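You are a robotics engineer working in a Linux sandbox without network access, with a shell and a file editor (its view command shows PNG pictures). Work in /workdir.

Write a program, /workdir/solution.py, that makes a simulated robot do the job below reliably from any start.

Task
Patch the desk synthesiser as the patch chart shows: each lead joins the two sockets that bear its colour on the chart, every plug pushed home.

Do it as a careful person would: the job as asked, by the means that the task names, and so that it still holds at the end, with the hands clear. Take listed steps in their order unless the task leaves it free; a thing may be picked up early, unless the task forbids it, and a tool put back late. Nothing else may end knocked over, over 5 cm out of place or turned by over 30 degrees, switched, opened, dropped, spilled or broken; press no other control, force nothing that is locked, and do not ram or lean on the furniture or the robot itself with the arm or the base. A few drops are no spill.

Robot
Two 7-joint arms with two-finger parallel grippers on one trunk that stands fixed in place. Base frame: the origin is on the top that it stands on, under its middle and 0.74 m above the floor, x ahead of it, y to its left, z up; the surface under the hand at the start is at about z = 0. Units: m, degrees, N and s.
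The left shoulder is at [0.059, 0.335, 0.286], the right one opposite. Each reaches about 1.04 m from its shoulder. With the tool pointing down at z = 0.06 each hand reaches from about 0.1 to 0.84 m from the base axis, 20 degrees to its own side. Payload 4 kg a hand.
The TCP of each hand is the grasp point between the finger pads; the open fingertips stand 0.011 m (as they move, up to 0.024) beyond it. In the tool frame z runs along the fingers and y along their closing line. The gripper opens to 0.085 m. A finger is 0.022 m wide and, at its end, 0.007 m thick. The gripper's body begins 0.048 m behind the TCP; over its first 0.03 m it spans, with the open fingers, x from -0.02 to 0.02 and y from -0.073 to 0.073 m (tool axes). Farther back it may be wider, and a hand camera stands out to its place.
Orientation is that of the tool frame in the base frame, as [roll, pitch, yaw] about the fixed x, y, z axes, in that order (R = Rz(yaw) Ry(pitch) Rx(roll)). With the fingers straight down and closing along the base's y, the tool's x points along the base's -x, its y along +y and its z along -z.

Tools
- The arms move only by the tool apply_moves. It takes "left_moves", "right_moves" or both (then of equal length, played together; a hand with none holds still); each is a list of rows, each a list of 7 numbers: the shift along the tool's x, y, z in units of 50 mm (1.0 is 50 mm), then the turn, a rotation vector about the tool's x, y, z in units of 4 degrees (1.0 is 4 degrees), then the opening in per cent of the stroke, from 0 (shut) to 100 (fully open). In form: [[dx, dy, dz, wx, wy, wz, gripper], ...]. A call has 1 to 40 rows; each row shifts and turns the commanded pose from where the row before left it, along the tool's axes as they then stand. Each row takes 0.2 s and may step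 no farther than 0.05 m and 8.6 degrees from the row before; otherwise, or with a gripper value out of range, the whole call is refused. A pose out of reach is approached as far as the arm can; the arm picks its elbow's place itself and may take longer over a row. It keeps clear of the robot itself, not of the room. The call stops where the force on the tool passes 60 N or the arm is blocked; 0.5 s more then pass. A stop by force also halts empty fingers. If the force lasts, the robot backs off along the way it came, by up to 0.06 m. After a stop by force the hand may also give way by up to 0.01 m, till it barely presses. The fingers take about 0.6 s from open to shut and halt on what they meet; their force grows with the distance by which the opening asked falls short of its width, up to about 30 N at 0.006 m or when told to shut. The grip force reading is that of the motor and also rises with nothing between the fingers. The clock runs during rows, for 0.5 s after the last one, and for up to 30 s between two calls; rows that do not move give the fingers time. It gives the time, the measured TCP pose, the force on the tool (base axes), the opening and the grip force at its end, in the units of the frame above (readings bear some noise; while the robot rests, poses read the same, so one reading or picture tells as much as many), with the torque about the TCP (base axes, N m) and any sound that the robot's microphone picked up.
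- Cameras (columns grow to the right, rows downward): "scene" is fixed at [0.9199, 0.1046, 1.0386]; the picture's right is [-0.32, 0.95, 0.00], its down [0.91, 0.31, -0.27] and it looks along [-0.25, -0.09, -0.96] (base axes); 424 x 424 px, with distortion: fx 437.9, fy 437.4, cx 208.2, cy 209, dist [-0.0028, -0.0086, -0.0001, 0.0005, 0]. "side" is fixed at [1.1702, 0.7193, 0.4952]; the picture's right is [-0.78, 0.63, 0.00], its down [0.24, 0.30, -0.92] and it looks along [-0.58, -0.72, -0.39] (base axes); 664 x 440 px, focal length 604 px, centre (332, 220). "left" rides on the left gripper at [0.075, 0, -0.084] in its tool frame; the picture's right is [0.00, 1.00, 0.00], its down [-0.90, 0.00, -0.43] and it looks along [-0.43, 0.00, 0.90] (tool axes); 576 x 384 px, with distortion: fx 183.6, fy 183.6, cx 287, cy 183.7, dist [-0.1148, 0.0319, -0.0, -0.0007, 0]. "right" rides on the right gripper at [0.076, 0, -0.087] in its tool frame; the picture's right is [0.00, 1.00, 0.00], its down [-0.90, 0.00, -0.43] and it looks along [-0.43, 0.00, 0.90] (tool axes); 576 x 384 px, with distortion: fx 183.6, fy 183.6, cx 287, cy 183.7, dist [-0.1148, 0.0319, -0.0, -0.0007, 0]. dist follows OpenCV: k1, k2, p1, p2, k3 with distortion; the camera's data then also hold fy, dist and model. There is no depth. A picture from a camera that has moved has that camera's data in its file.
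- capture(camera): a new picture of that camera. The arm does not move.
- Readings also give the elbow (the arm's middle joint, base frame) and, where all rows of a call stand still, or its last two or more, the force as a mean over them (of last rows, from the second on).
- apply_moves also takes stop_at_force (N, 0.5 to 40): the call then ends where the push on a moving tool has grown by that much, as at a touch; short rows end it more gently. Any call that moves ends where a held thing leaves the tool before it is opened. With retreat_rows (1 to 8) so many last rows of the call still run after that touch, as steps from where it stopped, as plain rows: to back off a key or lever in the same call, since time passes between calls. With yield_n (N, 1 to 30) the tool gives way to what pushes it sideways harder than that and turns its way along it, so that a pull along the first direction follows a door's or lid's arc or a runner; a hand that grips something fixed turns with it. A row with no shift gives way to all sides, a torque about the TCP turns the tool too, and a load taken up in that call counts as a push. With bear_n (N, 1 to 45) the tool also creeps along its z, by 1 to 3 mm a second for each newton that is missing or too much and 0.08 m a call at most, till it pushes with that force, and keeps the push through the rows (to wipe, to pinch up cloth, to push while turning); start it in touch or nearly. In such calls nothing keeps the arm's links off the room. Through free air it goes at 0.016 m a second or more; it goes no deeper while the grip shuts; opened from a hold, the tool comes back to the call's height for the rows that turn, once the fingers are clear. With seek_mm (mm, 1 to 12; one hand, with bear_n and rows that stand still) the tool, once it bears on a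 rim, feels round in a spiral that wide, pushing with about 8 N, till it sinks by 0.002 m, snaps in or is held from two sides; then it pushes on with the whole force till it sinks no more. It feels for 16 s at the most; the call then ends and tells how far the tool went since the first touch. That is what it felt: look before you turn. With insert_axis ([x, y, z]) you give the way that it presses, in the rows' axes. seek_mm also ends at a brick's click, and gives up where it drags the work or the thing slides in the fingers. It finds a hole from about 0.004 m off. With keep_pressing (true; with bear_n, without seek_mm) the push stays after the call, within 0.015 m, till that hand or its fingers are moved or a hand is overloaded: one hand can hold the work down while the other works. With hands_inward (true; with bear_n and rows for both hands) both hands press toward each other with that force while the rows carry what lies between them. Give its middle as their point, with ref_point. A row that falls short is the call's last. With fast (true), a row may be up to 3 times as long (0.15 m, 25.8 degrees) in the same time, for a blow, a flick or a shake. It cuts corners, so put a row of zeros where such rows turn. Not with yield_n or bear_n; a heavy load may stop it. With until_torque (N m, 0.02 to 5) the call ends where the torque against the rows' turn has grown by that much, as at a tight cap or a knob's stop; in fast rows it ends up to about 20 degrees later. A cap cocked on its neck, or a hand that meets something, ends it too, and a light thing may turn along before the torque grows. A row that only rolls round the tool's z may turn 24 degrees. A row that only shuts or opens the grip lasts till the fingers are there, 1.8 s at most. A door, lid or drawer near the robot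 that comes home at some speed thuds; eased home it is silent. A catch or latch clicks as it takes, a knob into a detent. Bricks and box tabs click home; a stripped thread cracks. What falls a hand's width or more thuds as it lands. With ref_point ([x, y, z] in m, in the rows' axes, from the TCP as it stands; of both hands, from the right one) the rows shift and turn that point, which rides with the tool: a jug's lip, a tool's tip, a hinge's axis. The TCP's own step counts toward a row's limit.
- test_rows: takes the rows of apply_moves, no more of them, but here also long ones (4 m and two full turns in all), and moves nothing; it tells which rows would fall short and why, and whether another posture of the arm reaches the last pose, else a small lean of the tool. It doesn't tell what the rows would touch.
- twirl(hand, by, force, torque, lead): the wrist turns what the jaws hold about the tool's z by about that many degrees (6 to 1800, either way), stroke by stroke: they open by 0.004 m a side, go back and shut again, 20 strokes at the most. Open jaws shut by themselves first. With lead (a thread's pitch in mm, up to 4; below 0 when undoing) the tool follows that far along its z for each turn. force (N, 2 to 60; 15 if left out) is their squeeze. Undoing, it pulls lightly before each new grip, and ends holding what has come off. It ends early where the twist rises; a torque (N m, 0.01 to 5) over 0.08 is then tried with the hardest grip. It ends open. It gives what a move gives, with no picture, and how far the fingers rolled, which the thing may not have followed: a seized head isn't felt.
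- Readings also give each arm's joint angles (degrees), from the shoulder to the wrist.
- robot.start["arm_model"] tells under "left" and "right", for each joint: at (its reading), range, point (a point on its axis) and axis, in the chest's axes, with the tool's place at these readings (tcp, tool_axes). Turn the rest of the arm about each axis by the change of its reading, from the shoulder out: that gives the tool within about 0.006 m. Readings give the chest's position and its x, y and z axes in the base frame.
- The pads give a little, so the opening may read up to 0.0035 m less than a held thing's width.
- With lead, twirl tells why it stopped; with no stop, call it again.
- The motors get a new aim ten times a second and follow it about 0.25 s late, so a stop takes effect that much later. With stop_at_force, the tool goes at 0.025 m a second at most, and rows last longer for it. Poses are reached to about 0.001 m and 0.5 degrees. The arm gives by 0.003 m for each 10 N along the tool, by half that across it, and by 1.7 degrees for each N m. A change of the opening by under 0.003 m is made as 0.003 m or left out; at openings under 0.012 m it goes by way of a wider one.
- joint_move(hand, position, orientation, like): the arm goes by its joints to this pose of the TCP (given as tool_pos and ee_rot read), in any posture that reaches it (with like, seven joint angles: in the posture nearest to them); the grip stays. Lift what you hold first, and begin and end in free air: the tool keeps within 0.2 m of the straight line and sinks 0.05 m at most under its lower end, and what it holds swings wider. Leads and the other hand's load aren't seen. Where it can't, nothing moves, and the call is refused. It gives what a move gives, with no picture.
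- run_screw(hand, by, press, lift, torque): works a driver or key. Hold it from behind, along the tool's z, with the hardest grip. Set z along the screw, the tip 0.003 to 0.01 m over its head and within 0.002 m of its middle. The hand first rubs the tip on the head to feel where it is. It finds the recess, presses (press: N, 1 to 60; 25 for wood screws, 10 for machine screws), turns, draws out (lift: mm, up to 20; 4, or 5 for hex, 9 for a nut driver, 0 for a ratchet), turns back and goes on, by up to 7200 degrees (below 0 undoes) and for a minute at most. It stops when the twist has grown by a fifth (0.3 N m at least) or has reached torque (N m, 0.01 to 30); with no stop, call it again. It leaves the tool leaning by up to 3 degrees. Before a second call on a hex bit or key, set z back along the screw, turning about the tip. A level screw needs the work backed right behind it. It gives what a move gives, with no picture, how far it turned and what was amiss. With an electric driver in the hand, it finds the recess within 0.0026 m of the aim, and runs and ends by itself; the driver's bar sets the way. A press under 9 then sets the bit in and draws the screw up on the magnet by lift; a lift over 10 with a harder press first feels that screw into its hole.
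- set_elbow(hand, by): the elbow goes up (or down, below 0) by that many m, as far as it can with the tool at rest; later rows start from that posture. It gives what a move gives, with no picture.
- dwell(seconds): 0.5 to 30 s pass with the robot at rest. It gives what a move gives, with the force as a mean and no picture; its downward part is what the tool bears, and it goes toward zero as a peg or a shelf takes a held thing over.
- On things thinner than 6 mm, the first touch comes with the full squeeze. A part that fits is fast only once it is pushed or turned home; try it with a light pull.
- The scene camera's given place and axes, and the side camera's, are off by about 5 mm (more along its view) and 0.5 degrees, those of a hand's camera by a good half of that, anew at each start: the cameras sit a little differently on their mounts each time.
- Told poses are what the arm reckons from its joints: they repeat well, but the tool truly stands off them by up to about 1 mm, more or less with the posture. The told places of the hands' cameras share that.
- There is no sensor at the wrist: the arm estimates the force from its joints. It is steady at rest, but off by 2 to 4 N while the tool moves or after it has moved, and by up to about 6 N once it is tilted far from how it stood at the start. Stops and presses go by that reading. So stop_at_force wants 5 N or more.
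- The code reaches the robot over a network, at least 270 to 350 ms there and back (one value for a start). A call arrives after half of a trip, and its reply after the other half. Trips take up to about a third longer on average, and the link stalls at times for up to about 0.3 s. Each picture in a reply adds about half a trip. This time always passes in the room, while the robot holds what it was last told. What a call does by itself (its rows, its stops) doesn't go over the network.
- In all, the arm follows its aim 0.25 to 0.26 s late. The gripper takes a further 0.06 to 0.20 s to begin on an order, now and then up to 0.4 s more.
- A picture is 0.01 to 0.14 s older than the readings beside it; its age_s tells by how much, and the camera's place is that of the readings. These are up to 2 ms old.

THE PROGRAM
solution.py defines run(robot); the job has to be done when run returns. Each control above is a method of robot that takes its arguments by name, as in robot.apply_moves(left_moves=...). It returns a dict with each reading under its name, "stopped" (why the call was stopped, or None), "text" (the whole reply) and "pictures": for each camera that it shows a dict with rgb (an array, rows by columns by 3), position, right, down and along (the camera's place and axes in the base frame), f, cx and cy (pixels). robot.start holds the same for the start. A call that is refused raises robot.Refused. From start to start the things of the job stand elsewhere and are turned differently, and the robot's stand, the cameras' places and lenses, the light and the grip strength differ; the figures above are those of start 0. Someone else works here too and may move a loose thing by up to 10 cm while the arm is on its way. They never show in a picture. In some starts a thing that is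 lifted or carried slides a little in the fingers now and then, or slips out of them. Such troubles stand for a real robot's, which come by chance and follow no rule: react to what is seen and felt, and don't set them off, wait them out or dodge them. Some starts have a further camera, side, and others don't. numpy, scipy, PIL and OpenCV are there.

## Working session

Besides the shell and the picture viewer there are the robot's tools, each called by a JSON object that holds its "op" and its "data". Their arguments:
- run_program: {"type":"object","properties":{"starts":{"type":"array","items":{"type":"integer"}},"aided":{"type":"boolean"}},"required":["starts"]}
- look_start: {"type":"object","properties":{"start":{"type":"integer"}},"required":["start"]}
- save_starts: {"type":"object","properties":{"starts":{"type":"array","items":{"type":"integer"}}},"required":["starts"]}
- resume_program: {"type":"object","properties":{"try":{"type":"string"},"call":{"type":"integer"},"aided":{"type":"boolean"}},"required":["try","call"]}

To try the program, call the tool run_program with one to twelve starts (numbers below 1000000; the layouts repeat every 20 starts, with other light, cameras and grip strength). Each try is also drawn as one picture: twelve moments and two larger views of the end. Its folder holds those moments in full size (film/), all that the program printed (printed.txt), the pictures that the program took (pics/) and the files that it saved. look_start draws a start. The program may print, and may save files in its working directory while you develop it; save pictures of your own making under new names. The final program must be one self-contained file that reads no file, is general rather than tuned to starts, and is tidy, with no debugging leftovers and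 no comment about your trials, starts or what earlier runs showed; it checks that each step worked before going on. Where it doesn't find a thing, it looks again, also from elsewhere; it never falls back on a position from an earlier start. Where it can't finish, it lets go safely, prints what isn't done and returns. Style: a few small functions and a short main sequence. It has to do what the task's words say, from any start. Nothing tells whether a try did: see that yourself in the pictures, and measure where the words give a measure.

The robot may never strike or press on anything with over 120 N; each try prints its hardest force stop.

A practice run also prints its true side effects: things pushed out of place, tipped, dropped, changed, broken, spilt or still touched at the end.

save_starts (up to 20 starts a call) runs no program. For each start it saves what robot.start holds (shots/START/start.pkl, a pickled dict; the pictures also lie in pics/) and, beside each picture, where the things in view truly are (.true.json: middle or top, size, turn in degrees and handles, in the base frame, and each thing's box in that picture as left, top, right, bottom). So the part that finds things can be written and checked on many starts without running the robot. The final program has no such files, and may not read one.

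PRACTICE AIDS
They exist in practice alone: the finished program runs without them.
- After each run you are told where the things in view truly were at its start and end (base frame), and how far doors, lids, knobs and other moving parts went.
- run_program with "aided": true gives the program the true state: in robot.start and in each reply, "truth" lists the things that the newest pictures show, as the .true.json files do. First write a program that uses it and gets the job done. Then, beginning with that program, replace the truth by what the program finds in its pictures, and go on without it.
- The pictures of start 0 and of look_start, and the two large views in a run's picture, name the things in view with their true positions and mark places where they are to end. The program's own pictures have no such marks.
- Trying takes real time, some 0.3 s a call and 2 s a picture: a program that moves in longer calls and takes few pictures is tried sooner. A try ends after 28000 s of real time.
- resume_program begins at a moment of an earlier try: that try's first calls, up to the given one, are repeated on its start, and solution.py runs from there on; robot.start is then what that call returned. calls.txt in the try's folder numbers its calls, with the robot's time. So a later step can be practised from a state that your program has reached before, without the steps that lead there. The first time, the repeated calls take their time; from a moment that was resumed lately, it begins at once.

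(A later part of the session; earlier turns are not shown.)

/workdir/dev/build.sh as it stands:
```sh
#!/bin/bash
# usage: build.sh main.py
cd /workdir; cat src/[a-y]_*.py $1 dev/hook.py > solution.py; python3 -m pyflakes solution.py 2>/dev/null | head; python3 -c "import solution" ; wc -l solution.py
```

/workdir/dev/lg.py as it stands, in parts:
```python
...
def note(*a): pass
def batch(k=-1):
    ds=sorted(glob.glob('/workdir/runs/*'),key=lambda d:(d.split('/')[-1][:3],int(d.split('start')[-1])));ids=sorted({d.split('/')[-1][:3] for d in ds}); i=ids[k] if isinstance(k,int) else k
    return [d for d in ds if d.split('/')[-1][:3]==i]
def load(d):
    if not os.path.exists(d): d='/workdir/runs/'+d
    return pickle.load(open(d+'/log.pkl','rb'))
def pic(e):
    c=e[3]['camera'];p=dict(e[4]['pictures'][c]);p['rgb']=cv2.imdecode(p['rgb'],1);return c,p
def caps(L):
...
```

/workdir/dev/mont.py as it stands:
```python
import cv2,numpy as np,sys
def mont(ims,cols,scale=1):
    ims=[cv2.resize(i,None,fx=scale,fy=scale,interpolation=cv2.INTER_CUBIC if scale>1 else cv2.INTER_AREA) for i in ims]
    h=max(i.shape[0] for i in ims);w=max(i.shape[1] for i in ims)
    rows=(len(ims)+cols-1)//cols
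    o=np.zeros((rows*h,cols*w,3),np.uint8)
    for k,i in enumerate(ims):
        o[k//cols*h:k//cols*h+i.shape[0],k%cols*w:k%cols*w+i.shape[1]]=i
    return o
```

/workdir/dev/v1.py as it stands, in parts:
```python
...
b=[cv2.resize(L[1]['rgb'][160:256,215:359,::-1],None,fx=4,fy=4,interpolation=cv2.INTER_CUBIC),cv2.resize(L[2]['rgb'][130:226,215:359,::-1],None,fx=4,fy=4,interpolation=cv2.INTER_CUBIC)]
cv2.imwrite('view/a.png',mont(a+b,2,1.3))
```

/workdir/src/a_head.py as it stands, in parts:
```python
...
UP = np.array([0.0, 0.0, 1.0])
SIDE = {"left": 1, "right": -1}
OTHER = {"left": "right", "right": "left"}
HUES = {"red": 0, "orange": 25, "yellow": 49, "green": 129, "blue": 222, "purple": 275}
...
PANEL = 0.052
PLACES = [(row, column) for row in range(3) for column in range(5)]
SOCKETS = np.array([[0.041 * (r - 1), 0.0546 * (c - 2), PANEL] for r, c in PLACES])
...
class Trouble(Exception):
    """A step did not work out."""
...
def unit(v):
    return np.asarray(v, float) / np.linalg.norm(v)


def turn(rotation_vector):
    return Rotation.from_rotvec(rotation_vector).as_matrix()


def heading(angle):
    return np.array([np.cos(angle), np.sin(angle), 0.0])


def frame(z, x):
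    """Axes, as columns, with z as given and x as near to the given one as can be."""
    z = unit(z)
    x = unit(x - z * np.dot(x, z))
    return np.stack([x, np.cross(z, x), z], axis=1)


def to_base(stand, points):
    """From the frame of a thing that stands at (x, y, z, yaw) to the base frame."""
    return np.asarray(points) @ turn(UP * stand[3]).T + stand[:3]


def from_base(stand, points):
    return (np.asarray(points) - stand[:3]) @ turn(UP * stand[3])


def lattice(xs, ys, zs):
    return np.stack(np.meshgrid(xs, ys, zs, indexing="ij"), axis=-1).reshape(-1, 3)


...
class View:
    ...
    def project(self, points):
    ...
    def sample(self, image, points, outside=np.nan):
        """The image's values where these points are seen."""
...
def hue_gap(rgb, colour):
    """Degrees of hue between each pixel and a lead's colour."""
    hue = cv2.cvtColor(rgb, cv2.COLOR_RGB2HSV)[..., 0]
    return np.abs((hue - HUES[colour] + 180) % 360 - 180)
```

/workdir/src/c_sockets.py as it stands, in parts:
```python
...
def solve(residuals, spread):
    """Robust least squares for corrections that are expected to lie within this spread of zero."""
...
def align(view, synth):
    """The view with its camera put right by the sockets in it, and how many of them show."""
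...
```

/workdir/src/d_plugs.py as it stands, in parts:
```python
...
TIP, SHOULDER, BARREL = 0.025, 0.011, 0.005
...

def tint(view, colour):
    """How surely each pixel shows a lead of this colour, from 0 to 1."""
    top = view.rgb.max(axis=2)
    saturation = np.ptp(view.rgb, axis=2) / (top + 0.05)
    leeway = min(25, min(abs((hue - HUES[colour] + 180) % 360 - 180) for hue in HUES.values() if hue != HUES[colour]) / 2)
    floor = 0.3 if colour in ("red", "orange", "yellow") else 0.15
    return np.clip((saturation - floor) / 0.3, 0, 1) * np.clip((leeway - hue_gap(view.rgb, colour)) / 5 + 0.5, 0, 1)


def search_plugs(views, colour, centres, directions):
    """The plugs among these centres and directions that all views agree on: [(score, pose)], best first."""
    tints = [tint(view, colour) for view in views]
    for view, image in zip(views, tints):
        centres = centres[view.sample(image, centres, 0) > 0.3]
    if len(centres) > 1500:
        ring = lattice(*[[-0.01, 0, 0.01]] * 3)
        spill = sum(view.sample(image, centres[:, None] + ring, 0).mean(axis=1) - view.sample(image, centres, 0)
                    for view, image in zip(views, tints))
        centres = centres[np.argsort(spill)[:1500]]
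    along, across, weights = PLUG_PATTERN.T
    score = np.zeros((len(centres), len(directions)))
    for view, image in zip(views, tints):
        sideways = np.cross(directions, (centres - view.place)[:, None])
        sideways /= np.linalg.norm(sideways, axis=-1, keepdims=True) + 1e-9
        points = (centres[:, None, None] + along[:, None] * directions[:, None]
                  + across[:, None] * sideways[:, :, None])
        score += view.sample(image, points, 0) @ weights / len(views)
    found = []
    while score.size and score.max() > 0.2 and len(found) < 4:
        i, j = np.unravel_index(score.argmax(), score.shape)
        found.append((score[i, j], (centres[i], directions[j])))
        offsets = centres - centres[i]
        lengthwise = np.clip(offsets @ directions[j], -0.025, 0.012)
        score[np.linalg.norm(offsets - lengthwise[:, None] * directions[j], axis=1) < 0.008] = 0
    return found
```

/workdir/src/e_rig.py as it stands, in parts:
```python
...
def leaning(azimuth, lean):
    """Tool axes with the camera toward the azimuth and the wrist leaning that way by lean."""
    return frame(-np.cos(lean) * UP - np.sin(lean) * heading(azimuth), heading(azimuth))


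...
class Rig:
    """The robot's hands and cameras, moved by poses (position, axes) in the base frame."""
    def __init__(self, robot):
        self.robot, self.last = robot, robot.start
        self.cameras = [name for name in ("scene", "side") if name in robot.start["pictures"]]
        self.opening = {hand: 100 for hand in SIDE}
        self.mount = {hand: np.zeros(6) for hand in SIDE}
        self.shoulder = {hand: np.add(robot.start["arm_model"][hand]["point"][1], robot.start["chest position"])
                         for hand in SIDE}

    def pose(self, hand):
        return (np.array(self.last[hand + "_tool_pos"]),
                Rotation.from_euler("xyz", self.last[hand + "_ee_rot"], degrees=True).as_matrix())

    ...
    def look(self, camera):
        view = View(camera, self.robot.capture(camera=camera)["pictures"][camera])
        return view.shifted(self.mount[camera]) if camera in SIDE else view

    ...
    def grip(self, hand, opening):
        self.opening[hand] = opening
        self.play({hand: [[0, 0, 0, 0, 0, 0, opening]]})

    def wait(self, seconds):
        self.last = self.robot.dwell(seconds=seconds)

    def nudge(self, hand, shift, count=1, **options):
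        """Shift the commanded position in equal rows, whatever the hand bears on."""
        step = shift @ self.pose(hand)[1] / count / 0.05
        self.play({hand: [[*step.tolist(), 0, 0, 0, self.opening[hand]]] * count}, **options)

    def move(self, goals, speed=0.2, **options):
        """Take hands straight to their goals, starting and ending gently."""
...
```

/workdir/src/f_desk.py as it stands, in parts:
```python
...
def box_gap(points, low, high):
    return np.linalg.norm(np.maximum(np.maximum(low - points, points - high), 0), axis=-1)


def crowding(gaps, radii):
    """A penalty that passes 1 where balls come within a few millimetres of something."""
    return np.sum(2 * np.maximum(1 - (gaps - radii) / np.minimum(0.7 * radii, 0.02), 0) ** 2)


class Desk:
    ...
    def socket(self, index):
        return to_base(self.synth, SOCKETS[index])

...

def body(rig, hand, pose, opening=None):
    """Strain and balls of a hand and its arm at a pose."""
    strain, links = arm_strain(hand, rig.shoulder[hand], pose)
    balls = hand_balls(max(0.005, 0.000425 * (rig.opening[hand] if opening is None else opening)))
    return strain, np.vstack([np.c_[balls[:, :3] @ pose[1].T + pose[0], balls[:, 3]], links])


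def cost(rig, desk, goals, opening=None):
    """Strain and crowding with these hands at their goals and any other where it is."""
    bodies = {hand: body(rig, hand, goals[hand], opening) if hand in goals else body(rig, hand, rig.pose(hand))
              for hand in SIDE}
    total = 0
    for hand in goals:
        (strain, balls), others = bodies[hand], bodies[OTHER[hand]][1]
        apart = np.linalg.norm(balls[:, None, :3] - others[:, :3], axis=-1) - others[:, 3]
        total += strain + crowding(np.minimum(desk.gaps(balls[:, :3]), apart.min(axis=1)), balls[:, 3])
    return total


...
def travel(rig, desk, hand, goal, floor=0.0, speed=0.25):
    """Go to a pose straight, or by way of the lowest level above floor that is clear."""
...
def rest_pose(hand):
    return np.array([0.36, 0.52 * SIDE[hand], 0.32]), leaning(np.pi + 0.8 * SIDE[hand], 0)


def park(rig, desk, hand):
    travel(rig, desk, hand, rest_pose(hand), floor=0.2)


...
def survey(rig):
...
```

```bash
cd /workdir; python3 - <<'E'
s=open('src/d_plugs.py').read()
s=s.replace('len(found) < 4','len(found) < 8')
s+='''def behind_fingers(view, points, grips):
    """Which points the fingers hide. A grip is (tool pose, width)."""
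    way = view.place - points
    way /= np.linalg.norm(way, axis=1, keepdims=True)
    hidden = np.zeros(len(points), bool)
    for (position, axes), width in grips:
        x, y, z = ((points[:, None] + np.arange(0, 0.05, 0.001)[:, None] * way[:, None] - position) @ axes).T
        outward = np.abs(y) - width / 2
        hidden |= ((np.abs(x) < 0.012) & (z < 0.025) & (outward > 0.0008)
                   & (outward < 0.008 + 0.3 * np.maximum(0.01 - z, 0))).any(axis=0)
    return hidden


def silhouette(view, plug):
    """Points on the outline of a plug's coloured body, with the outward normal at each."""
    centre, axis = plug
    sight = unit(centre - view.place)
    across = unit(np.cross(axis, sight))
    bulge = np.cross(across, axis) * -np.sign(axis @ sight)
    points, normals = [], []
    for sign in (-1, 1):
        for t in (-0.022, -0.019, -0.016, -0.012, -0.008, -0.004, 0.0, 0.003, 0.006, 0.009):
            radius = np.interp(t, [-0.025, -0.014, -0.0139], [0.00225, 0.00425, BARREL])
            points.append(centre + t * axis + sign * radius * across)
            normals.append(sign * across)
        for angle in (0.7, 0.95):
            points.append(centre + SHOULDER * axis + BARREL * (sign * np.cos(angle) * across + np.sin(angle) * bulge))
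            normals.append(sign * unit(np.cross(sight, np.cos(angle) * bulge - sign * np.sin(angle) * across)))
            normals[-1] *= np.sign(normals[-1] @ axis)
    return np.array(points), np.array(normals)


def find_edges(view, colour, plug, grips, reach):
    """Where the colour ends near a plug's expected outline: (outline points, normals, offsets, doubts)."""
    points, normals = silhouette(view, plug)
    pixel = 0.001 / np.linalg.norm(view.project(points + 0.001 * normals) - view.project(points), axis=1).clip(0.1)
    offsets = np.linspace(-1, 1, 41) * (reach + 2 * pixel)[:, None]
    rgb = view.sample(view.rgb, points[:, None] + offsets[..., None] * normals[:, None], 0)
    chroma = np.ptp(rgb, axis=2) * np.clip(2 - hue_gap(rgb, colour) / hue_leeway(colour), 0, 1)
    fall = np.maximum(-np.gradient(chroma, axis=1), 0)
    peak = np.take_along_axis(offsets, fall.argmax(axis=1)[:, None], 1)
    fall *= np.abs(offsets - peak) < 1.6 * pixel[:, None]
    found = (fall * offsets).sum(axis=1) / (fall.sum(axis=1) + 1e-6)
    inside = view.sample(tint(view, colour), points + (found - 1.5 * pixel)[:, None] * normals, 0)
    good = (fall.sum(axis=1) > 0.04) & (inside > 0.4) & (np.abs(found) < reach) & ~behind_fingers(view, points, grips)
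    return points[good], normals[good], found[good], 0.4 * pixel[good]


def fit_plug(views, colour, plug, firm_axis, spread, grips=()):
    """Refine a plug's pose by its outline. Gives the pose and, for each view, how many edges agree.

    spread tells how far it may be off: across firm_axis, along firm_axis, along the plug,
    turned about firm_axis and turned toward it.
    """
    axes = frame(plug[1], firm_axis)[:, [1, 0, 2]] * [-1, 1, 1]

    def placed(x):
        return plug[0] + axes @ x[:3], axes @ turn([x[4], x[3], 0])
    x = np.zeros(5)
    for reach in (0.004, 0.003, 0.002, 0.0012):
        centre, now = placed(x)
        edges = [find_edges(view, colour, (centre, now[:, 2]), grips, reach) for view in views]
        points, normals, offsets, doubts = (np.concatenate(part) for part in zip(*edges))
        local = (points - centre) @ now

        def misfit(x):
            centre, now = placed(x)
            return (np.sum((centre + local @ now.T - points) * normals, axis=1) - offsets) / doubts
        x = solve(misfit, spread)
    centre, now = placed(x)
    agree = np.split(np.abs(misfit(x)) < 2.5, np.cumsum([len(part[0]) for part in edges])[:-1])
    return (centre, now[:, 2]), [int(part.sum()) for part in agree]


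'''
s=s.replace('''def tint(view, colour):''','''def hue_leeway(colour):
    """How many degrees a hue may differ from a lead's before it is nearer another's."""
    return min([25] + [abs((HUES[other] - HUES[colour] + 180) % 360 - 180) / 2 for other in HUES if other != colour])


def tint(view, colour):''')
a=s.index('    leeway = min(25');b=s.index('    floor = 0.3')
s=s[:a]+s[b:]
s=s.replace("    return np.clip((saturation - floor) / 0.3, 0, 1) * np.clip((leeway - hue_gap(view.rgb, colour)) / 5 + 0.5, 0, 1)","    near = (hue_leeway(colour) - hue_gap(view.rgb, colour)) / 5 + 0.5\n    return np.clip((saturation - floor) / 0.3, 0, 1) * np.clip(near, 0, 1)")
open('src/d_plugs.py','w').write(s)
s=open('src/f_desk.py').read()
s=s.replace('''def body(rig''','''    def under(self, points):
        """The height of the table or the panel at these places."""
        return PANEL * (box_gap(from_base(self.synth, points)[..., :2], [-0.12, -0.15], [0.075, 0.15]) == 0)

    def hides(self, view, point):
        """Whether the chart or the synthesiser stands between the camera and the point."""
        return (self.gaps(np.linspace(point + 0.01 * UP, view.place, 200)) == 0).sum() > 1


def body(rig''').replace('''axis=0)


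    def under''','''axis=0)

    def under''')
open('src/f_desk.py','w').write(s)
s=open('src/e_rig.py').read()
s=s.replace('''        self.mount = {''','''        self.held = {hand: None for hand in SIDE}
        self.mount = {''')
open('src/e_rig.py','w').write(s)
E
cat > src/g_pick.py <<'E'
# ---------------------------------------------------------------- picking a lead up

LEVEL_DIRECTIONS = np.array([heading(angle) for angle in np.radians(np.arange(0, 360, 10))])


def lying_plugs(view, desk, colour, middle, reach, least):
    """Plugs of this colour that lie on the table or the panel within reach of middle."""
    span = np.arange(-reach, reach, 0.002)
    centres = lattice(span + middle[0], span + middle[1], [BARREL])
    centres[:, 2] += desk.under(centres)
    return [plug for score, plug in search_plugs([view], colour, centres, LEVEL_DIRECTIONS)
            if score > least and not desk.hides(view, plug[0])]


def hands_for(desk, point):
    """Both hands, the one on the point's side of the synthesiser first."""
    return sorted(SIDE, key=lambda hand: -SIDE[hand] * from_base(desk.synth, point)[1])


def look_down(rig, desk, hand, point):
    """A picture from straight above a point."""
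    options = []
    for swing, lean, height in itertools.product(np.radians([90, 60, 120, 30, 0]), (0, 0.25), (0.2, 0.27)):
        axes = leaning(desk.synth[3] + np.pi + SIDE[hand] * swing, lean)
        options.append((point + height * UP - axes @ [0.075, 0, -0.085], axes))
    travel(rig, desk, hand, min(options, key=lambda pose: max(cost(rig, desk, {hand: pose}), 0.5)), floor=0.15)
    return rig.look(hand)


def likely_places(rig, desk, colour):
    """Places to look for a lead: where the fixed cameras show its colour, then all round the synthesiser."""
    for camera in rig.cameras:
        yield from (plug[0] for plug in lying_plugs(rig.look(camera), desk, colour, desk.synth, 0.5, 0.5)[:3])
    for y, x in itertools.product((-0.25, 0.25, -0.1, 0.1, -0.42), (0.06, -0.1)):
        yield to_base(desk.synth, [x, y, 0])


def clutter(view, plug):
    """The share of the fingers' way beside a lying plug that other cables take up."""
    across = np.cross(UP, plug[1])
    strip = np.r_[-0.02:-0.007:0.001, 0.008:0.021:0.001]
    rgb = view.sample(view.rgb, plug[0] + lattice(np.arange(-0.014, 0.01, 0.002), strip, [0]) @ [plug[1], across, UP], 0)
    return np.mean(np.ptp(rgb, axis=1) > 0.35 * rgb.max(axis=1) + 0.02)


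def pinch_pose(desk, plug, flip, tilt):
    """The tool pose that pinches a lying plug, its fingertips just above what the plug lies on."""
    axes = leaning(np.arctan2(plug[1][1], plug[1][0]) + flip, tilt)
    position = plug[0] - 0.002 * plug[1] - axes @ [0.008 * np.sign(tilt), 0, 0.02]
    ground = max(plug[0][2] - BARREL - 0.001, desk.under(plug[0]))
    position[2] = ground + 0.0012 + 0.024 * np.cos(tilt) + 0.011 * abs(np.sin(tilt))
    return position, axes


def best_pinch(rig, desk, hand, view, plugs):
    """The plug that is easiest to pinch, and how: (cost, plug, flip, tilt)."""
    options = []
    for plug, flip, tilt in itertools.product(plugs, (0, np.pi), np.radians([0, -12, -25, 12, 25])):
        effort = cost(rig, desk, {hand: pinch_pose(desk, plug, flip, tilt)}, 30)
        options.append((effort + 20 * clutter(view, plug) + abs(tilt) + 0.1 * flip, plug, flip, tilt))
    return min(options, key=lambda option: option[0])


def pinch(rig, desk, hand, colour, view, plug, flip, tilt):
    """Close in on a lying plug, check that it is still there, and grip it. Tells whether that worked."""
    position, axes = pinch_pose(desk, plug, flip, tilt)
    rig.opening[hand] = 30
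    travel(rig, desk, hand, (position - 0.04 * axes[:, 2], axes), floor=0.1)
    plug, agree = fit_plug([view, rig.look(hand)], colour, plug, UP, [0.003, 0.002, 0.003, 0.15, 0.06],
                           [(rig.pose(hand), rig.width(hand))])
    note("pinch", colour, hand, plug[0], plug[1], agree, flip, tilt)  # DEV
    if min(agree) < 10:
        return False
    position, axes = pinch_pose(desk, plug, flip, tilt)
    rig.move({hand: (position - 0.012 * axes[:, 2], axes)})
    rig.move({hand: (position, axes)}, 0.02)
    rig.grip(hand, 0)
    rig.move({hand: (position + 0.04 * UP, axes)}, 0.08)
    if not 0.006 < rig.width(hand) < 0.012:
        rig.grip(hand, 50)
        return False
    rig.held[hand] = (plug[0] - position) @ axes, plug[1] @ axes
    return True


def pick_up(rig, desk, colour):
    """Find a lead and lift it by one plug."""
    for hand in SIDE:
        park(rig, desk, hand)
    for place in likely_places(rig, desk, colour):
        hand = hands_for(desk, place)[0]
        park(rig, desk, OTHER[hand])
        view = look_down(rig, desk, hand, place)
        plugs = lying_plugs(view, desk, colour, place, 0.16, 0.65)[:2]
        if plugs:
            effort, *how = best_pinch(rig, desk, hand, view, plugs)
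            note("best", colour, effort, len(plugs))  # DEV
            if pinch(rig, desk, hand, colour, view, *how):
                return
            raise Trouble("the plug was not gripped")
    raise Trouble("the lead can't be found")


E
cat > src/h_hand.py <<'E'
# ---------------------------------------------------------------- taking the plugs tip down

# A plug is pushed in with the hand leaning, so that its cable passes behind the hand.
LEAN = np.radians(40)
POINTING = np.array([np.sin(LEAN), 0, np.cos(LEAN)])
GOOD_HOLD = 0.02 * POINTING - 0.012 * np.cross([0, 1, 0], POINTING), POINTING
SWINGS = np.radians([30, 20, 40, 10, 50, 0, 60])
HANG = 0.1
STEEP_DIRECTIONS = np.array([unit([x, y, -1]) for x in np.arange(-0.6, 0.7, 0.2) for y in np.arange(-0.6, 0.7, 0.2)])


def azimuth(desk, hand, swing):
    """The way a hand leans: back toward the chart, and by swing to its own side."""
    return desk.synth[3] + np.pi - SIDE[hand] * swing


def tool_for(plug, toward, hold=GOOD_HOLD):
    """The tool pose, leaning toward an azimuth, at which a plug held like this has the given pose."""
    axes = frame(plug[1], heading(toward)) @ frame(hold[1], np.array([1.0, 0, 0])).T
    return plug[0] - axes @ hold[0], axes


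def easiest(rig, desk, options):
    """Among goals for one or both hands, the easiest, with a liking for those listed early: (cost, goals)."""
    costs = [cost(rig, desk, goals) + 0.3 * k / len(options) for k, goals in enumerate(options)]
    return min(costs), options[int(np.argmin(costs))]


def still_held(rig, hand):
    if rig.held[hand] is not None and not 0.006 < rig.width(hand) < 0.012:
        rig.held[hand] = None
        raise Trouble(f"the plug slipped from the {hand} hand")


def well_held(hold):
    if hold is None:
        return False
    centre, axis = hold
    corner = np.array([0.011, 0, 0.024]) - centre
    return (abs(np.arctan2(axis[0], axis[2]) - LEAN) < 0.2 and 0 < corner @ axis < SHOULDER - 0.0025
            and -0.005 < corner @ np.cross([0, 1, 0], axis) < 0.011)


def dangling_pose(desk, hand, spot, swing, hold):
    """The pose from which the free plug hangs down to about the spot."""
    axes = leaning(azimuth(desk, hand, swing), LEAN)
    way = axes @ hold[1]
    return spot + 0.09 * way * [1, 1, 0] + (0.25 + 0.06 * way[2]) * UP - axes @ hold[0], axes


def plan_handover(rig, desk, holder):
    """A spot beside the synthesiser where both hands can work, and how each is to lean there."""
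    side = np.sign(from_base(desk.synth, rig.pose(holder)[0])[1])
    plans = []
    for x, y, z in itertools.product((-0.02, -0.07, 0.02), (0.25, 0.21, 0.29), (HANG, HANG + 0.05)):
        spot, total, swings = to_base(desk.synth, [x, side * y, z]), 0.02 * len(plans), {}
        for hand in SIDE:
            def effort(swing):
                poses = (tool_for((spot, -UP), azimuth(desk, hand, swing)),
                         dangling_pose(desk, hand, spot, swing, rig.held[hand] or GOOD_HOLD))
                return abs(swing - 0.55) + sum(cost(rig, desk, {hand: pose}, alone=True) for pose in poses)
            least, swings[hand] = min((effort(swing), swing) for swing in SWINGS)
            total += least
        plans.append((total, spot, swings))
    note("plan", min(plans, key=lambda plan: plan[0]))  # DEV
    return min(plans, key=lambda plan: plan[0])[1:]


def find_dangling(rig, desk, hand, colour, spot, toward):
    """Look at the dangling plug from two sides. Gives its pose and the views."""
    back, aside, views = heading(toward), heading(toward + np.pi / 2) * SIDE[hand], []
    for shift in (-0.07, 0.02, -0.12):
        travel(rig, desk, hand, (spot + 0.09 * back + shift * aside + 0.09 * UP, leaning(toward, LEAN - 0.15)))
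        rig.wait(1.0)
        views.append(rig.look(hand))
        span = np.arange(-0.11, 0.11, 0.003)
        found = len(views) > 1 and search_plugs(views[-2:], colour, spot + lattice(span, span, span[8:]), STEEP_DIRECTIONS)
        note("dangling", found and found[:2], spot)  # DEV
        if found and found[0][0] > 0.5:
            return found[0][1], views[-2:]
        still_held(rig, OTHER[hand])
    raise Trouble("the dangling plug can't be seen")


def take_dangling(rig, desk, hand, colour, spot, swing):
    """Grip the plug that hangs from the other hand, deep between the fingers."""
    toward = azimuth(desk, hand, swing)
    rig.opening[hand] = 60
    plug, views = find_dangling(rig, desk, hand, colour, spot, toward)
    for back in (0.045, 0.02, 0):
        plug, agree = fit_plug(views, colour, plug, heading(toward), [0.003, 0.003, 0.003, 0.15, 0.15])
        note("take", hand, plug[0], plug[1], agree)  # DEV
        position, axes = tool_for(plug, toward)
        if back:
            rig.move({hand: (position - back * axes[:, 2] + 0.3 * back * SIDE[hand] * axes[:, 1], axes)}, 0.1)
            views.append(rig.look(hand))
    still_held(rig, OTHER[hand])
    rig.move({hand: (position, axes)}, 0.05)
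    rig.grip(hand, 0)
    position, axes = rig.pose(hand)
    if not 0.006 < rig.width(hand) < 0.012:
        rig.grip(hand, 60)
        rig.move({hand: (position - 0.08 * axes[:, 2], axes)})
        raise Trouble("the dangling plug was missed")
    rig.held[hand] = ((plug[0] - position) @ axes) * [1, 0, 1], unit((plug[1] @ axes) * [1, 0, 1])


def hand_down(rig, desk, holder, spot, swings):
    """With both plugs held, raise the holder's and let the other hang from it."""
    giver = OTHER[holder]
    aside = heading(desk.synth[3] + np.pi / 2) * SIDE[giver]
    high, axes = dangling_pose(desk, holder, spot, swings[holder], rig.held[holder])
    giving = leaning(azimuth(desk, giver, swings[giver]), LEAN)
    rig.move({holder: (spot + 0.1 * UP - 0.07 * aside, axes), giver: (spot + 0.13 * UP + 0.07 * aside, giving)})
    rig.move({holder: (high - 0.02 * aside, axes), giver: (spot + 0.05 * UP + 0.05 * aside, giving)})
    still_held(rig, holder)
    rig.grip(giver, 60)
    rig.held[giver] = None
    rig.move({giver: (rig.pose(giver)[0] - 0.09 * giving[:, 2], giving)})


def take_both(rig, desk, colour):
    """Go on until each hand holds one of the lead's plugs well."""
    if not any(rig.held.values()):
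        pick_up(rig, desk, colour)
    holder = max(SIDE, key=lambda hand: (well_held(rig.held[hand]), rig.held[hand] is not None))
    spot, swings = plan_handover(rig, desk, holder)
    if rig.held[OTHER[holder]] is None:
        goal = dangling_pose(desk, holder, spot, swings[holder], rig.held[holder])
        travel(rig, desk, holder, goal, floor=goal[0][2], speed=0.15)
        still_held(rig, holder)
        take_dangling(rig, desk, OTHER[holder], colour, spot, swings[OTHER[holder]])
    for taker in (holder, OTHER[holder]):
        if not well_held(rig.held[taker]):
            hand_down(rig, desk, OTHER[taker], spot, swings)
            take_dangling(rig, desk, taker, colour, spot, swings[taker])


E
cat > src/i_insert.py <<'E'
# ---------------------------------------------------------------- plugging in

HOME = 0.0143
TRIAL_OFFSETS = 0.0012 * np.array([(0, 0), (1, 0), (-1, 0), (0, 1), (0, -1), (2, 0), (-2, 0)])


def held_plug(rig, hand):
    position, axes = rig.pose(hand)
    return position + axes @ rig.held[hand][0], axes @ rig.held[hand][1]


def above(desk, index, height):
    """A plug's pose with its tip this high over a socket."""
    return desk.socket(index) + (TIP + height) * UP, -UP


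def as_seen(rig, view, aligned, hand):
    """The tool's pose as the sockets in its camera's view put it."""
    position, axes = rig.pose(hand)
    change = aligned.axes @ view.axes.T
    return aligned.place + change @ (position - view.place), change @ axes


def measure_hold(rig, desk, hand, colour, watched):
    """Measure how the plug sits in the hand, also with the other camera if watched.

    Gives how far the tool truly stands, as against the sockets, from where the arm reckons it.
    """
    view = rig.look(hand)
    aligned, count = align(view, desk.synth)
    views = [aligned] + ([align(rig.look(OTHER[hand]), desk.synth)[0]] if watched else [])
    position, axes = as_seen(rig, view, aligned, hand)
    hold = rig.held[hand]
    spread = [0.003, 0.0005, 0.003, 0.12, 0.015] if watched else [0.0003, 0.0003, 0.001, 0.01, 0.01]
    plug, agree = fit_plug(views, colour, (position + axes @ hold[0], axes @ hold[1]), axes[:, 1], spread,
                           [((position, axes), rig.width(hand))])
    rig.held[hand] = (plug[0] - position) @ axes, plug[1] @ axes
    error = plug[0] - held_plug(rig, hand)[0]
    note("hold", hand, count, agree, *[np.round(1000 * np.array([(h[0] + TIP * h[1]) @ np.cross([0, 1, 0], POINTING), (h[0] + TIP * h[1])[1], (h[0] + TIP * h[1]) @ POINTING, np.degrees(np.arctan2(h[1][0], h[1][2])) / 1000]), 1) for h in (hold, rig.held[hand])], np.round(error * 1000, 1))  # DEV
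    return error


def formation(rig, desk, hand, index, height, shifts):
    """Goals with one hand's plug over a socket and the other hand at one of these shifts from it."""
    other, options = OTHER[hand], []
    for shift, swing, other_swing in itertools.product(shifts, SWINGS, SWINGS[:4]):
        place = to_base(desk.synth, SOCKETS[index] + np.multiply(shift, [1, SIDE[other], 1]))
        options.append({hand: tool_for(above(desk, index, height), azimuth(desk, hand, swing), rig.held[hand]),
                        other: (place, leaning(azimuth(desk, other, other_swing), LEAN))})
    effort, goals = easiest(rig, desk, options)
    note("formation", hand, effort, [k for k, o in enumerate(options) if o is goals])  # DEV
    return goals


def inspect(rig, desk, hand, colour, index):
    """Hold the plug over its socket, where both cameras see it, and measure the hold."""
    rig.move(formation(rig, desk, hand, index, 0.075, [(0.07, 0.08, 0.13), (0.06, 0.11, 0.13)]))
    still_held(rig, hand)
    measure_hold(rig, desk, hand, colour, True)


def depth(rig, desk, hand, index, error):
    """How far the pin is in its socket."""
    centre, axis = held_plug(rig, hand)
    return (desk.socket(index) - centre - error - TIP * axis)[2]


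def find_hole(rig, desk, hand, colour, index):
    """Set the pin into its socket, trying lightly round the place seen. Gives the arm's error, or None."""
    toward = np.arctan2(*rig.pose(hand)[1][1::-1, 0])
    error = np.zeros(3)
    for height in (0.012, 0.004):
        rig.move({hand: tool_for((above(desk, index, height)[0] - error, -UP), toward, rig.held[hand])}, 0.08)
        still_held(rig, hand)
        error = measure_hold(rig, desk, hand, colour, False)
    for along, across in TRIAL_OFFSETS:
        aim = above(desk, index, 0.002)[0] - error + along * heading(toward) + across * heading(toward + np.pi / 2)
        for _ in range(3):
            rig.move({hand: tool_for((aim, -UP), toward, rig.held[hand])})
            if np.linalg.norm((held_plug(rig, hand)[0] - aim)[:2]) < 0.0003:
                break
        rig.nudge(hand, -0.006 * UP, 4)
        note("probe", along, across, np.round(1000 * (held_plug(rig, hand)[0] - aim), 1), round(1000 * depth(rig, desk, hand, index, error), 1), rig.last[hand + "_contact_force"])  # DEV
        if depth(rig, desk, hand, index, error) > 0.002:
            return error
        rig.nudge(hand, 0.006 * UP, 2)
    return None


def push_home(rig, desk, hand, index, error):
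    """Push step by step until the plug snaps in, then ease off. Tells whether it did."""
    start, snapped, pushed = rig.pose(hand)[0], False, 0
    while not snapped and pushed < 0.035 and rig.last[hand + "_contact_force"][2] < 32 and not rig.last["stopped"]:
        rig.nudge(hand, -0.003 * UP, 3)
        pushed += 0.003
        snapped = "snap" in rig.last["text"]
        note("push", round(1000 * depth(rig, desk, hand, index, error), 1), rig.last[hand + "_contact_force"], snapped)  # DEV
    rig.nudge(hand, (pushed - (start - rig.pose(hand)[0])[2]) * UP, 3)
    return snapped


def let_go(rig, hand):
    rig.grip(hand, 30)
    rig.held[hand] = None
    position, axes = rig.pose(hand)
    rig.move({hand: (position - 0.07 * axes[:, 2], axes)}, 0.1)


def plug_in(rig, desk, hand, colour, index):
    goals = formation(rig, desk, hand, index, 0.003, [(0.0, 0.13, 0.11), (0.05, 0.12, 0.11)])
    goals[hand] = goals[hand][0] + 0.06 * UP, goals[hand][1]
    rig.move(goals if rig.held[OTHER[hand]] else {hand: goals[hand]})
    error = find_hole(rig, desk, hand, colour, index)
    if error is None:
        raise Trouble("the pin does not find its socket")
    if not push_home(rig, desk, hand, index, error):
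        raise Trouble("the plug does not snap in")
    desk.seated.add(index)
    let_go(rig, hand)


def patch(rig, desk, colour):
    sockets = dict(zip(("right", "left"), sorted(desk.patches[colour], key=lambda k: PLACES[k][::-1])))
    take_both(rig, desk, colour)
    middle = (rig.pose("left")[0] + rig.pose("right")[0]) / 2 * [1, 1, 0] + 0.24 * UP
    aside = 0.065 * heading(desk.synth[3] + np.pi / 2)
    rig.move({hand: (middle + SIDE[hand] * aside, rig.pose(hand)[1]) for hand in SIDE})
    middle = to_base(desk.synth, [0.02, np.mean(SOCKETS[desk.patches[colour], 1]), 0.22])
    rig.move({hand: (middle + SIDE[hand] * aside, rig.pose(hand)[1]) for hand in SIDE})
    for hand in ("right", "left"):
        inspect(rig, desk, hand, colour, sockets[hand])
    for hand in ("left", "right"):
        plug_in(rig, desk, hand, colour, sockets[hand])
        if hand == "left":
            park(rig, desk, hand)
        rig.look("side")  # DEV


def working_order(patches):
    """Front sockets first, so that the hands don't lean over plugs that are already in."""
    def in_the_way(first, later):
        return sum((PLACES[a][0] < PLACES[b][0]) * max(2 - abs(PLACES[a][1] - PLACES[b][1]), 0)
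                   for a in patches[first] for b in patches[later])
    return min(itertools.permutations(sorted(patches, key=lambda colour: -sum(patches[colour]))),
               key=lambda order: sum(in_the_way(*pair) for pair in itertools.combinations(order, 2)))


E
python3 - <<'E'
s=open('/workdir/src/f_desk.py').read()
s=s.replace('def cost(rig, desk, goals, opening=None):','def cost(rig, desk, goals, opening=None, alone=False):')
s=s.replace('and any other where it is."""','and, unless alone, any other where it is."""')
s=s.replace('''for hand in SIDE}
    total = 0''','''for hand in (goals if alone else SIDE)}
    total = 0''')
s=s.replace('''        (strain, balls), others = bodies[hand], bodies[OTHER[hand]][1]
        apart = np.linalg.norm(balls[:, None, :3] - others[:, :3], axis=-1) - others[:, 3]
        total += strain + crowding(np.minimum(desk.gaps(balls[:, :3]), apart.min(axis=1)), balls[:, 3])
''','''        strain, balls = bodies[hand]
        gaps = desk.gaps(balls[:, :3])
        if not alone:
            others = bodies[OTHER[hand]][1]
            gaps = np.minimum(gaps, (np.linalg.norm(balls[:, None, :3] - others[:, :3], axis=-1) - others[:, 3]).min(axis=1))
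        total += strain + crowding(gaps, balls[:, 3])
''')
s=s.replace('''    travel(rig, desk, hand, rest_pose(hand), floor=0.2)''','''    if np.linalg.norm(rig.pose(hand)[0] - rest_pose(hand)[0]) > 0.01:
        travel(rig, desk, hand, rest_pose(hand), floor=0.22)''')
open('/workdir/src/f_desk.py','w').write(s)
E
cat > dev/m2.py <<'E'
def run(robot):
    rig = Rig(robot)
    desk = survey(rig)
    note('chart',desk.chart,working_order(desk.patches))
    for colour in working_order(desk.patches):
        note('=====',colour,rig.last['clock'])
        patch(rig,desk,colour)
    for h in SIDE: park(rig,desk,h)
E
cat > dev/n.py <<'E'
from lg import *
for d in (batch() if len(sys.argv)<2 or sys.argv[1]=='last' else [x for x in glob.glob('/workdir/runs/'+sys.argv[1])]):
    L=load(d);print('##',d[-12:]);n=0
    pat=sys.argv[2] if len(sys.argv)>2 else '.'
    lo,hi=(map(int,sys.argv[3].split(':')) if len(sys.argv)>3 else (0,1e9))
    for e in L:
        if e[0]=='call':
            n=e[1]
            if e[4].get('stopped') and lo<=n<=hi: print(n,'STOP',e[4]['stopped'],e[5][:4])
        elif e[0]=='note' and re.search(pat,e[1]) and lo<=n<=hi:
            t=re.sub(r'np\.float64|array','',e[1]); t=re.sub(r'(\.\d{4})\d+',r'\1',t); t=re.sub(r' +',' ',t)
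            print(n,t[-420:] if 'Traceback' in t else t[:260])
E
dev/build.sh dev/m2.py
```

```text
1044 solution.py
```

{"op": "run_program", "data": {"starts": [0,3,4], "aided": true}}

```text
start 0: the program ran to its end; ended at 117 s after 66 calls; force stops 0; side effects: patch purple b is still touched; picture: runs/012_start0/film.png
truly, at the start (base frame, m): red patch lead middle [0.371, -0.239, 0.002]; red plug middle [0.427, -0.167, 0.005], turned 165.0 degrees; red plug middle [0.386, -0.149, 0.005], turned 158.0 degrees; yellow patch lead middle [0.6, 0.36, 0.002]; yellow plug middle [0.668, 0.299, 0.005], turned -137.0 degrees; yellow plug middle [0.632, 0.274, 0.005], turned -142.0 degrees; blue patch lead middle [0.531, -0.249, 0.002]; blue plug middle [0.543, -0.158, 0.005], turned 1.0 degrees; blue plug middle [0.499, -0.164, 0.005], turned -170.0 degrees; green patch lead middle [0.473, 0.385, 0.002]; green plug middle [0.462, 0.295, 0.005], turned 162.0 degrees; green plug middle [0.42, 0.311, 0.005], turned -126.0 degrees; orange patch lead middle [0.681, -0.242, 0.002]; orange plug middle [0.694, -0.151, 0.005], turned -171.0 degrees; orange plug middle [0.651, -0.156, 0.005], turned -173.0 degrees; purple patch lead middle [0.537, 0.352, 0.002]
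truly, at the end (base frame, m): red patch lead middle [0.371, -0.239, 0.002]; red plug middle [0.427, -0.167, 0.005], turned 165.0 degrees; red plug middle [0.386, -0.149, 0.005], turned 158.0 degrees; yellow patch lead middle [0.6, 0.36, 0.002]; yellow plug middle [0.668, 0.299, 0.005], turned -137.0 degrees; yellow plug middle [0.632, 0.274, 0.005], turned -142.0 degrees; blue patch lead middle [0.531, -0.249, 0.002]; blue plug middle [0.543, -0.158, 0.005], turned 1.0 degrees; blue plug middle [0.499, -0.164, 0.005], turned -170.0 degrees; green patch lead middle [0.473, 0.385, 0.002]; green plug middle [0.462, 0.295, 0.005], turned 159.0 degrees; green plug middle [0.42, 0.311, 0.005], turned 160.0 degrees; orange patch lead middle [0.681, -0.242, 0.002]; orange plug middle [0.694, -0.151, 0.005], turned -171.0 degrees; orange plug middle [0.651, -0.156, 0.005], turned -173.0 degrees; purple patch lead middle [0.579, 0.279, 0.231]
run(_Spy(robot))
         ~~~~^^^^^^^^^^^^^
  File "solution.py", line 1020, in run
    patch(rig,desk,colour)
    ~~~~~^^^^^^^^^^^^^^^^^
  File "solution.py", line 990, in patch
    take_both(rig, desk, colour)
    ~~~~~~~~~^^^^^^^^^^^^^^^^^^^
  File "solution.py", line 860, in take_both
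    take_dangling(rig, desk, OTHER[holder], colour, spot, swings[OTHER[holder]])
    ~~~~~~~~~~~~~^^^^^^^^^^^^^^^^^^^^^^^^^^^^^^^^^^^^^^^^^^^^^^^^^^^^^^^^^^^^^^^
  File "solution.py", line 832, in take_dangling
    raise Trouble("the dangling plug was missed")
<run_path>.Trouble: the dangling plug was missed

start 3: the program ran to its end; ended at 179 s after 106 calls; force stops 0; side effects: patch purple a is still touched; patch purple b is still touched; picture: runs/012_start3/film.png
truly, at the start (base frame, m): red patch lead middle [0.488, -0.327, 0.002]; red plug middle [0.491, -0.236, 0.005], turned -160.0 degrees; red plug middle [0.448, -0.245, 0.005], turned -167.0 degrees; yellow patch lead middle [0.637, 0.313, 0.002]; yellow plug middle [0.675, 0.23, 0.005], turned -161.0 degrees; yellow plug middle [0.632, 0.222, 0.005], turned -166.0 degrees; blue patch lead middle [0.588, -0.272, 0.002]; blue plug middle [0.578, -0.182, 0.005], turned 15.0 degrees; blue plug middle [0.537, -0.197, 0.005], turned -156.0 degrees; green patch lead middle [0.46, 0.298, 0.002]; green plug middle [0.461, 0.207, 0.005], turned 169.0 degrees; green plug middle [0.418, 0.216, 0.005], turned -97.0 degrees; orange patch lead middle [0.672, -0.316, 0.002]; orange plug middle [0.68, -0.225, 0.005], turned -168.0 degrees; orange plug middle [0.637, -0.232, 0.005], turned -170.0 degrees; purple patch lead middle [0.556, 0.35, 0.002]
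truly, at the end (base frame, m): red patch lead middle [0.488, -0.327, 0.002]; red plug middle [0.491, -0.236, 0.005], turned -160.0 degrees; red plug middle [0.448, -0.245, 0.005], turned -167.0 degrees; yellow patch lead middle [0.637, 0.313, 0.002]; yellow plug middle [0.675, 0.23, 0.005], turned -161.0 degrees; yellow plug middle [0.632, 0.222, 0.005], turned -166.0 degrees; blue patch lead middle [0.588, -0.272, 0.002]; blue plug middle [0.578, -0.182, 0.005], turned 15.0 degrees; blue plug middle [0.537, -0.197, 0.005], turned -156.0 degrees; green patch lead middle [0.46, 0.298, 0.002]; green plug middle [0.461, 0.207, 0.005], turned 169.0 degrees; green plug middle [0.418, 0.216, 0.005], turned -97.0 degrees; orange patch lead middle [0.672, -0.316, 0.002]; orange plug middle [0.68, -0.225, 0.005], turned -168.0 degrees; orange plug middle [0.637, -0.232, 0.005], turned -170.0 degrees; purple patch lead middle [0.619, 0.079, 0.178]
Traceback (most recent call last):
  File "solution.py", line 1042, in run
    try: _run(_Spy(robot))
         ~~~~^^^^^^^^^^^^^
  File "solution.py", line 1020, in run
    patch(rig,desk,colour)
    ~~~~~^^^^^^^^^^^^^^^^^
  File "solution.py", line 999, in patch
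    plug_in(rig, desk, hand, colour, sockets[hand])
    ~~~~~~~^^^^^^^^^^^^^^^^^^^^^^^^^^^^^^^^^^^^^^^^
  File "solution.py", line 983, in plug_in
    raise Trouble("the plug does not snap in")
<run_path>.Trouble: the plug does not snap in

start 4: the program ran to its end; ended at 137 s after 80 calls; force stops 0; side effects: patch purple a is still touched; picture: runs/012_start4/film.png
truly, at the start (base frame, m): red patch lead middle [0.455, -0.296, 0.002]; red plug middle [0.484, -0.209, 0.005], turned -176.0 degrees; red plug middle [0.44, -0.206, 0.005], turned 177.0 degrees; yellow patch lead middle [0.634, 0.328, 0.002]; yellow plug middle [0.677, 0.247, 0.005], turned -158.0 degrees; yellow plug middle [0.634, 0.237, 0.005], turned -162.0 degrees; blue patch lead middle [0.525, -0.314, 0.002]; blue plug middle [0.577, -0.24, 0.005], turned -26.0 degrees; blue plug middle [0.536, -0.224, 0.005], turned 163.0 degrees; green patch lead middle [0.418, 0.296, 0.002]; green plug middle [0.459, 0.214, 0.005], turned -165.0 degrees; green plug middle [0.416, 0.204, 0.005], turned -71.0 degrees; orange patch lead middle [0.717, -0.281, 0.002]; orange plug middle [0.687, -0.195, 0.005], turned 17.0 degrees; orange plug middle [0.65, -0.219, 0.005], turned -146.0 degrees; purple patch lead middle [0.521, 0.331, 0.002]
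truly, at the end (base frame, m): red patch lead middle [0.455, -0.296, 0.002]; red plug middle [0.484, -0.209, 0.005], turned -176.0 degrees; red plug middle [0.44, -0.206, 0.005], turned 177.0 degrees; yellow patch lead middle [0.634, 0.328, 0.002]; yellow plug middle [0.677, 0.247, 0.005], turned -158.0 degrees; yellow plug middle [0.634, 0.237, 0.005], turned -162.0 degrees; blue patch lead middle [0.525, -0.314, 0.002]; blue plug middle [0.577, -0.24, 0.005], turned -26.0 degrees; blue plug middle [0.536, -0.224, 0.005], turned 163.0 degrees; green patch lead middle [0.418, 0.296, 0.002]; green plug middle [0.459, 0.214, 0.005], turned -165.0 degrees; green plug middle [0.416, 0.204, 0.005], turned -71.0 degrees; orange patch lead middle [0.717, -0.281, 0.002]; orange plug middle [0.687, -0.195, 0.005], turned 17.0 degrees; orange plug middle [0.65, -0.219, 0.005], turned -146.0 degrees; purple patch lead middle [0.611, 0.229, 0.284]
y", line 1042, in run
    try: _run(_Spy(robot))
         ~~~~^^^^^^^^^^^^^
  File "solution.py", line 1020, in run
    patch(rig,desk,colour)
    ~~~~~^^^^^^^^^^^^^^^^^
  File "solution.py", line 990, in patch
    take_both(rig, desk, colour)
    ~~~~~~~~~^^^^^^^^^^^^^^^^^^^
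  File "solution.py", line 864, in take_both
    take_dangling(rig, desk, taker, colour, spot, swings[taker])
    ~~~~~~~~~~~~~^^^^^^^^^^^^^^^^^^^^^^^^^^^^^^^^^^^^^^^^^^^^^^^
  File "solution.py", line 832, in take_dangling
    raise Trouble("the dangling plug was missed")
<run_path>.Trouble: the dangling plug was missed
```

```bash
cd /workdir; python3 dev/n.py last '^(?!mount|chart)' | grep -v '^ ' | cut -c1-230
```

```text
## s/012_start0
38 ===== purple 65.7
42 best purple 0.0 2
45 pinch purple left [0.5415, 0.2615, 0.0082] [0.2978, -0.954, 0.035] [20, 17] 0 0.0
49 plan ((0.8720), ([0.5783, 0.2685, 0.1003]), {'left': (0.0), 'right': (0.5235)})
55 dangling False [0.5784, 0.2686, 0.1004]
58 dangling [((0.8078), (([0.5823, 0.2575, 0.0863]), ([-0.1924, -0.1924, -0.9622]))), ((0.7926), (([0.5883, 0.2605, 0.0803]), ([ 1.1102e-16, 1.1102e-16, -1.0000e+00])))] [0.5784, 0.2686, 0.1004]
58 take right [0.5864, 0.2597, 0.0859] [-0.1171, -0.1725, -0.978] [21, 17]
60 take right [0.5869, 0.2598, 0.0856] [-0.0614, -0.1643, -0.9845] [19, 12, 16]
62 take right [0.5877, 0.2604, 0.0851] [-0.0046, -0.0833, -0.9965] [16, 17, 19, 19]
66 e 990, in patch
<run_path>.Trouble: the dangling plug was missed

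66 real 125 cpu 7
## s/012_start3
37 ===== purple 66.6
41 best purple 0.0 2
44 pinch purple left [0.5745, 0.2616, 0.0044] [-0.069, -0.9975, -0.0143] [15, 22] 0 0.0
48 plan ((0.5886), ([0.5837, 0.2237, 0.1488]), {'left': (0.1745), 'right': (0.5235)})
53 dangling False [0.5837, 0.2237, 0.1488]
56 dangling [((0.8714), (([0.5877, 0.2457, 0.1318]), ([ 1.0886e-16, 1.9611e-01, -9.8058e-01]))), ((0.7170), (([0.5817, 0.2367, 0.1408]), ([-0.4866, -0.3244, -0.8111])))] [0.5837, 0.2237, 0.1488]
56 take right [0.5884, 0.2443, 0.1366] [-0.1342, 0.0253, -0.9906] [23, 22]
58 take right [0.5882, 0.2439, 0.1366] [-0.1418, 0.0339, -0.9893] [23, 23, 20]
60 take right [0.5881, 0.2438, 0.1357] [-0.0777, 0.0953, -0.9924] [23, 20, 19, 14]
69 dangling False [0.5837, 0.2237, 0.1488]
72 dangling [((0.9345), (([0.5817, 0.2457, 0.1498]), ([ 1.1102e-16, 1.1102e-16, -1.0000e+00]))), ((0.7224), (([0.5727, 0.2457, 0.1558]), ([-5.1449e-01, 9.5200e-17, -8.5749e-01])))] [0.5837, 0.2237, 0.1488]
72 take left [0.5814, 0.2452, 0.1543] [-0.1538, 0.0681, -0.9857] [21, 23]
74 take left [0.5808, 0.2455, 0.1548] [-0.2187, 0.0831, -0.9723] [21, 24, 15]
76 take left [0.581, 0.2455, 0.1546] [-0.2656, 0.0771, -0.961] [21, 24, 18, 14]
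80 formation right 0.0161 [3]
83 hold right 9 [12, 9] [-12.4, -0.0, 45.4, 40.0] [-13.5, 0.2, 48.0, 41.2] [-0.8, -0.2, -0.1]
83 formation left 0.0054 [1]
86 hold left 15 [13, 12] [-14.5, -0.0, 48.2, 40.6] [-14.5, 0.7, 48.7, 39.8] [-3.4, 0.7, -0.9]
86 formation left 0.0494 [4]
89 hold left 15 [19] [-14.5, 0.7, 48.7, 39.8] [-14.5, 0.2, 48.8, 39.8] [-3.9, 0.8, -0.2]
91 hold left 14 [16] [-14.5, 0.2, 48.8, 39.8] [-14.5, 0.0, 48.9, 39.8] [-4.0, 1.0, -0.1]
93 probe 0.0 0.0 [0.6, 0.2, -1.5] -0.5 [-2.5, 0.1, 7.1]
96 probe 0.0012 0.0 [0.2, 0.5, -4.3] 2.3 [-0.2, 1.7, 2.2]
97 push 3.8 [-0.5, 1.6, 5.6] False
98 push 6.6 [-0.8, 1.7, 4.8] False
99 push 7.3 [-2.2, 2.9, 9.3] False
100 push 7.5 [-2.1, 3.6, 12.3] False
101 push 7.9 [-3.9, 4.7, 17.7] False
102 push 8.2 [-5.0, 4.3, 22.5] False
103 push 8.7 [-6.8, 5.4, 26.9] False
104 push 10.2 [-6.0, 5.8, 29.1] False
105 push 11.1 [-6.2, 4.4, 33.0] False
106 , line 1042, in run
<run_path>.Trouble: the plug does not snap in

106 real 220 cpu 11
## s/012_start4
37 ===== purple 63.0
41 best purple 0.0 2
44 pinch purple left [0.5315, 0.2407, 0.0077] [0.3597, -0.933, -0.008] [20, 19] 0 0.0
48 plan ((0.8452), ([0.5852, 0.2302, 0.1499]), {'left': (0.1745), 'right': (0.5235)})
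53 dangling False [0.5853, 0.2302, 0.1499]
56 dangling [((0.9194), (([0.5922, 0.2222, 0.1329]), ([-0.1924, -0.1924, -0.9622]))), ((0.7993), (([0.5982, 0.2252, 0.1239]), ([ 1.9611e-01, 1.0886e-16, -9.8058e-01])))] [0.5853, 0.2302, 0.1499]
56 take right [0.5927, 0.2225, 0.1346] [-0.028, -0.0411, -0.9988] [23, 22]
58 take right [0.5933, 0.2226, 0.133] [0.0458, 0.002, -0.9989] [20, 21, 18]
60 take right [0.5936, 0.2231, 0.1317] [0.0572, 0.0199, -0.9982] [19, 21, 20, 20]
69 dangling False [0.5853, 0.2302, 0.1499]
72 dangling [((0.9753), (([0.6252, 0.2582, 0.1239]), ([-0.1924, 0.1924, -0.9622]))), ((0.8812), (([0.6162, 0.2582, 0.1329]), ([-0.4866, 0.3244, -0.8111])))] [0.5853, 0.2302, 0.1499]
72 take left [0.6233, 0.2575, 0.128] [-0.1678, 0.2, -0.9653] [24, 23]
74 take left [0.6212, 0.2581, 0.1287] [-0.3231, 0.2505, -0.9126] [24, 20, 24]
76 take left [0.6207, 0.2582, 0.1289] [-0.3608, 0.2537, -0.8975] [24, 18, 24, 24]
80 ^^^^^^^
<run_path>.Trouble: the dangling plug was missed

80 real 153 cpu 9
```

```bash
cd /workdir; cat > dev/p.py <<'E'
# p.py run "calls" cols scale [crop]
from lg import *
ims=[]
for spec in sys.argv[1].split('+'):
    d,sel=spec.split(':');C=caps(load(d));sel=eval(sel)
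    for c in C:
        if c['n'] in sel:
            im=pic(c['e'])[1]['rgb'][...,::-1].copy()
            if c['cam']=='side': im=im[56:,88:]
            if len(sys.argv)>4: y0,y1,x0,x1=eval(sys.argv[4]);im=im[y0:y1,x0:x1].copy()
            cv2.putText(im,f"{c['n']}{c['cam'][0]}",(2,12),0,0.45,(255,0,255));ims.append(im)
cv2.imwrite('view/a.png',mont(ims,int(sys.argv[2]),float(sys.argv[3])))
E
python3 dev/p.py "012_start0:range(50,70)+012_start4:range(64,90)" 4 0.8
```

```text
(no output)
```

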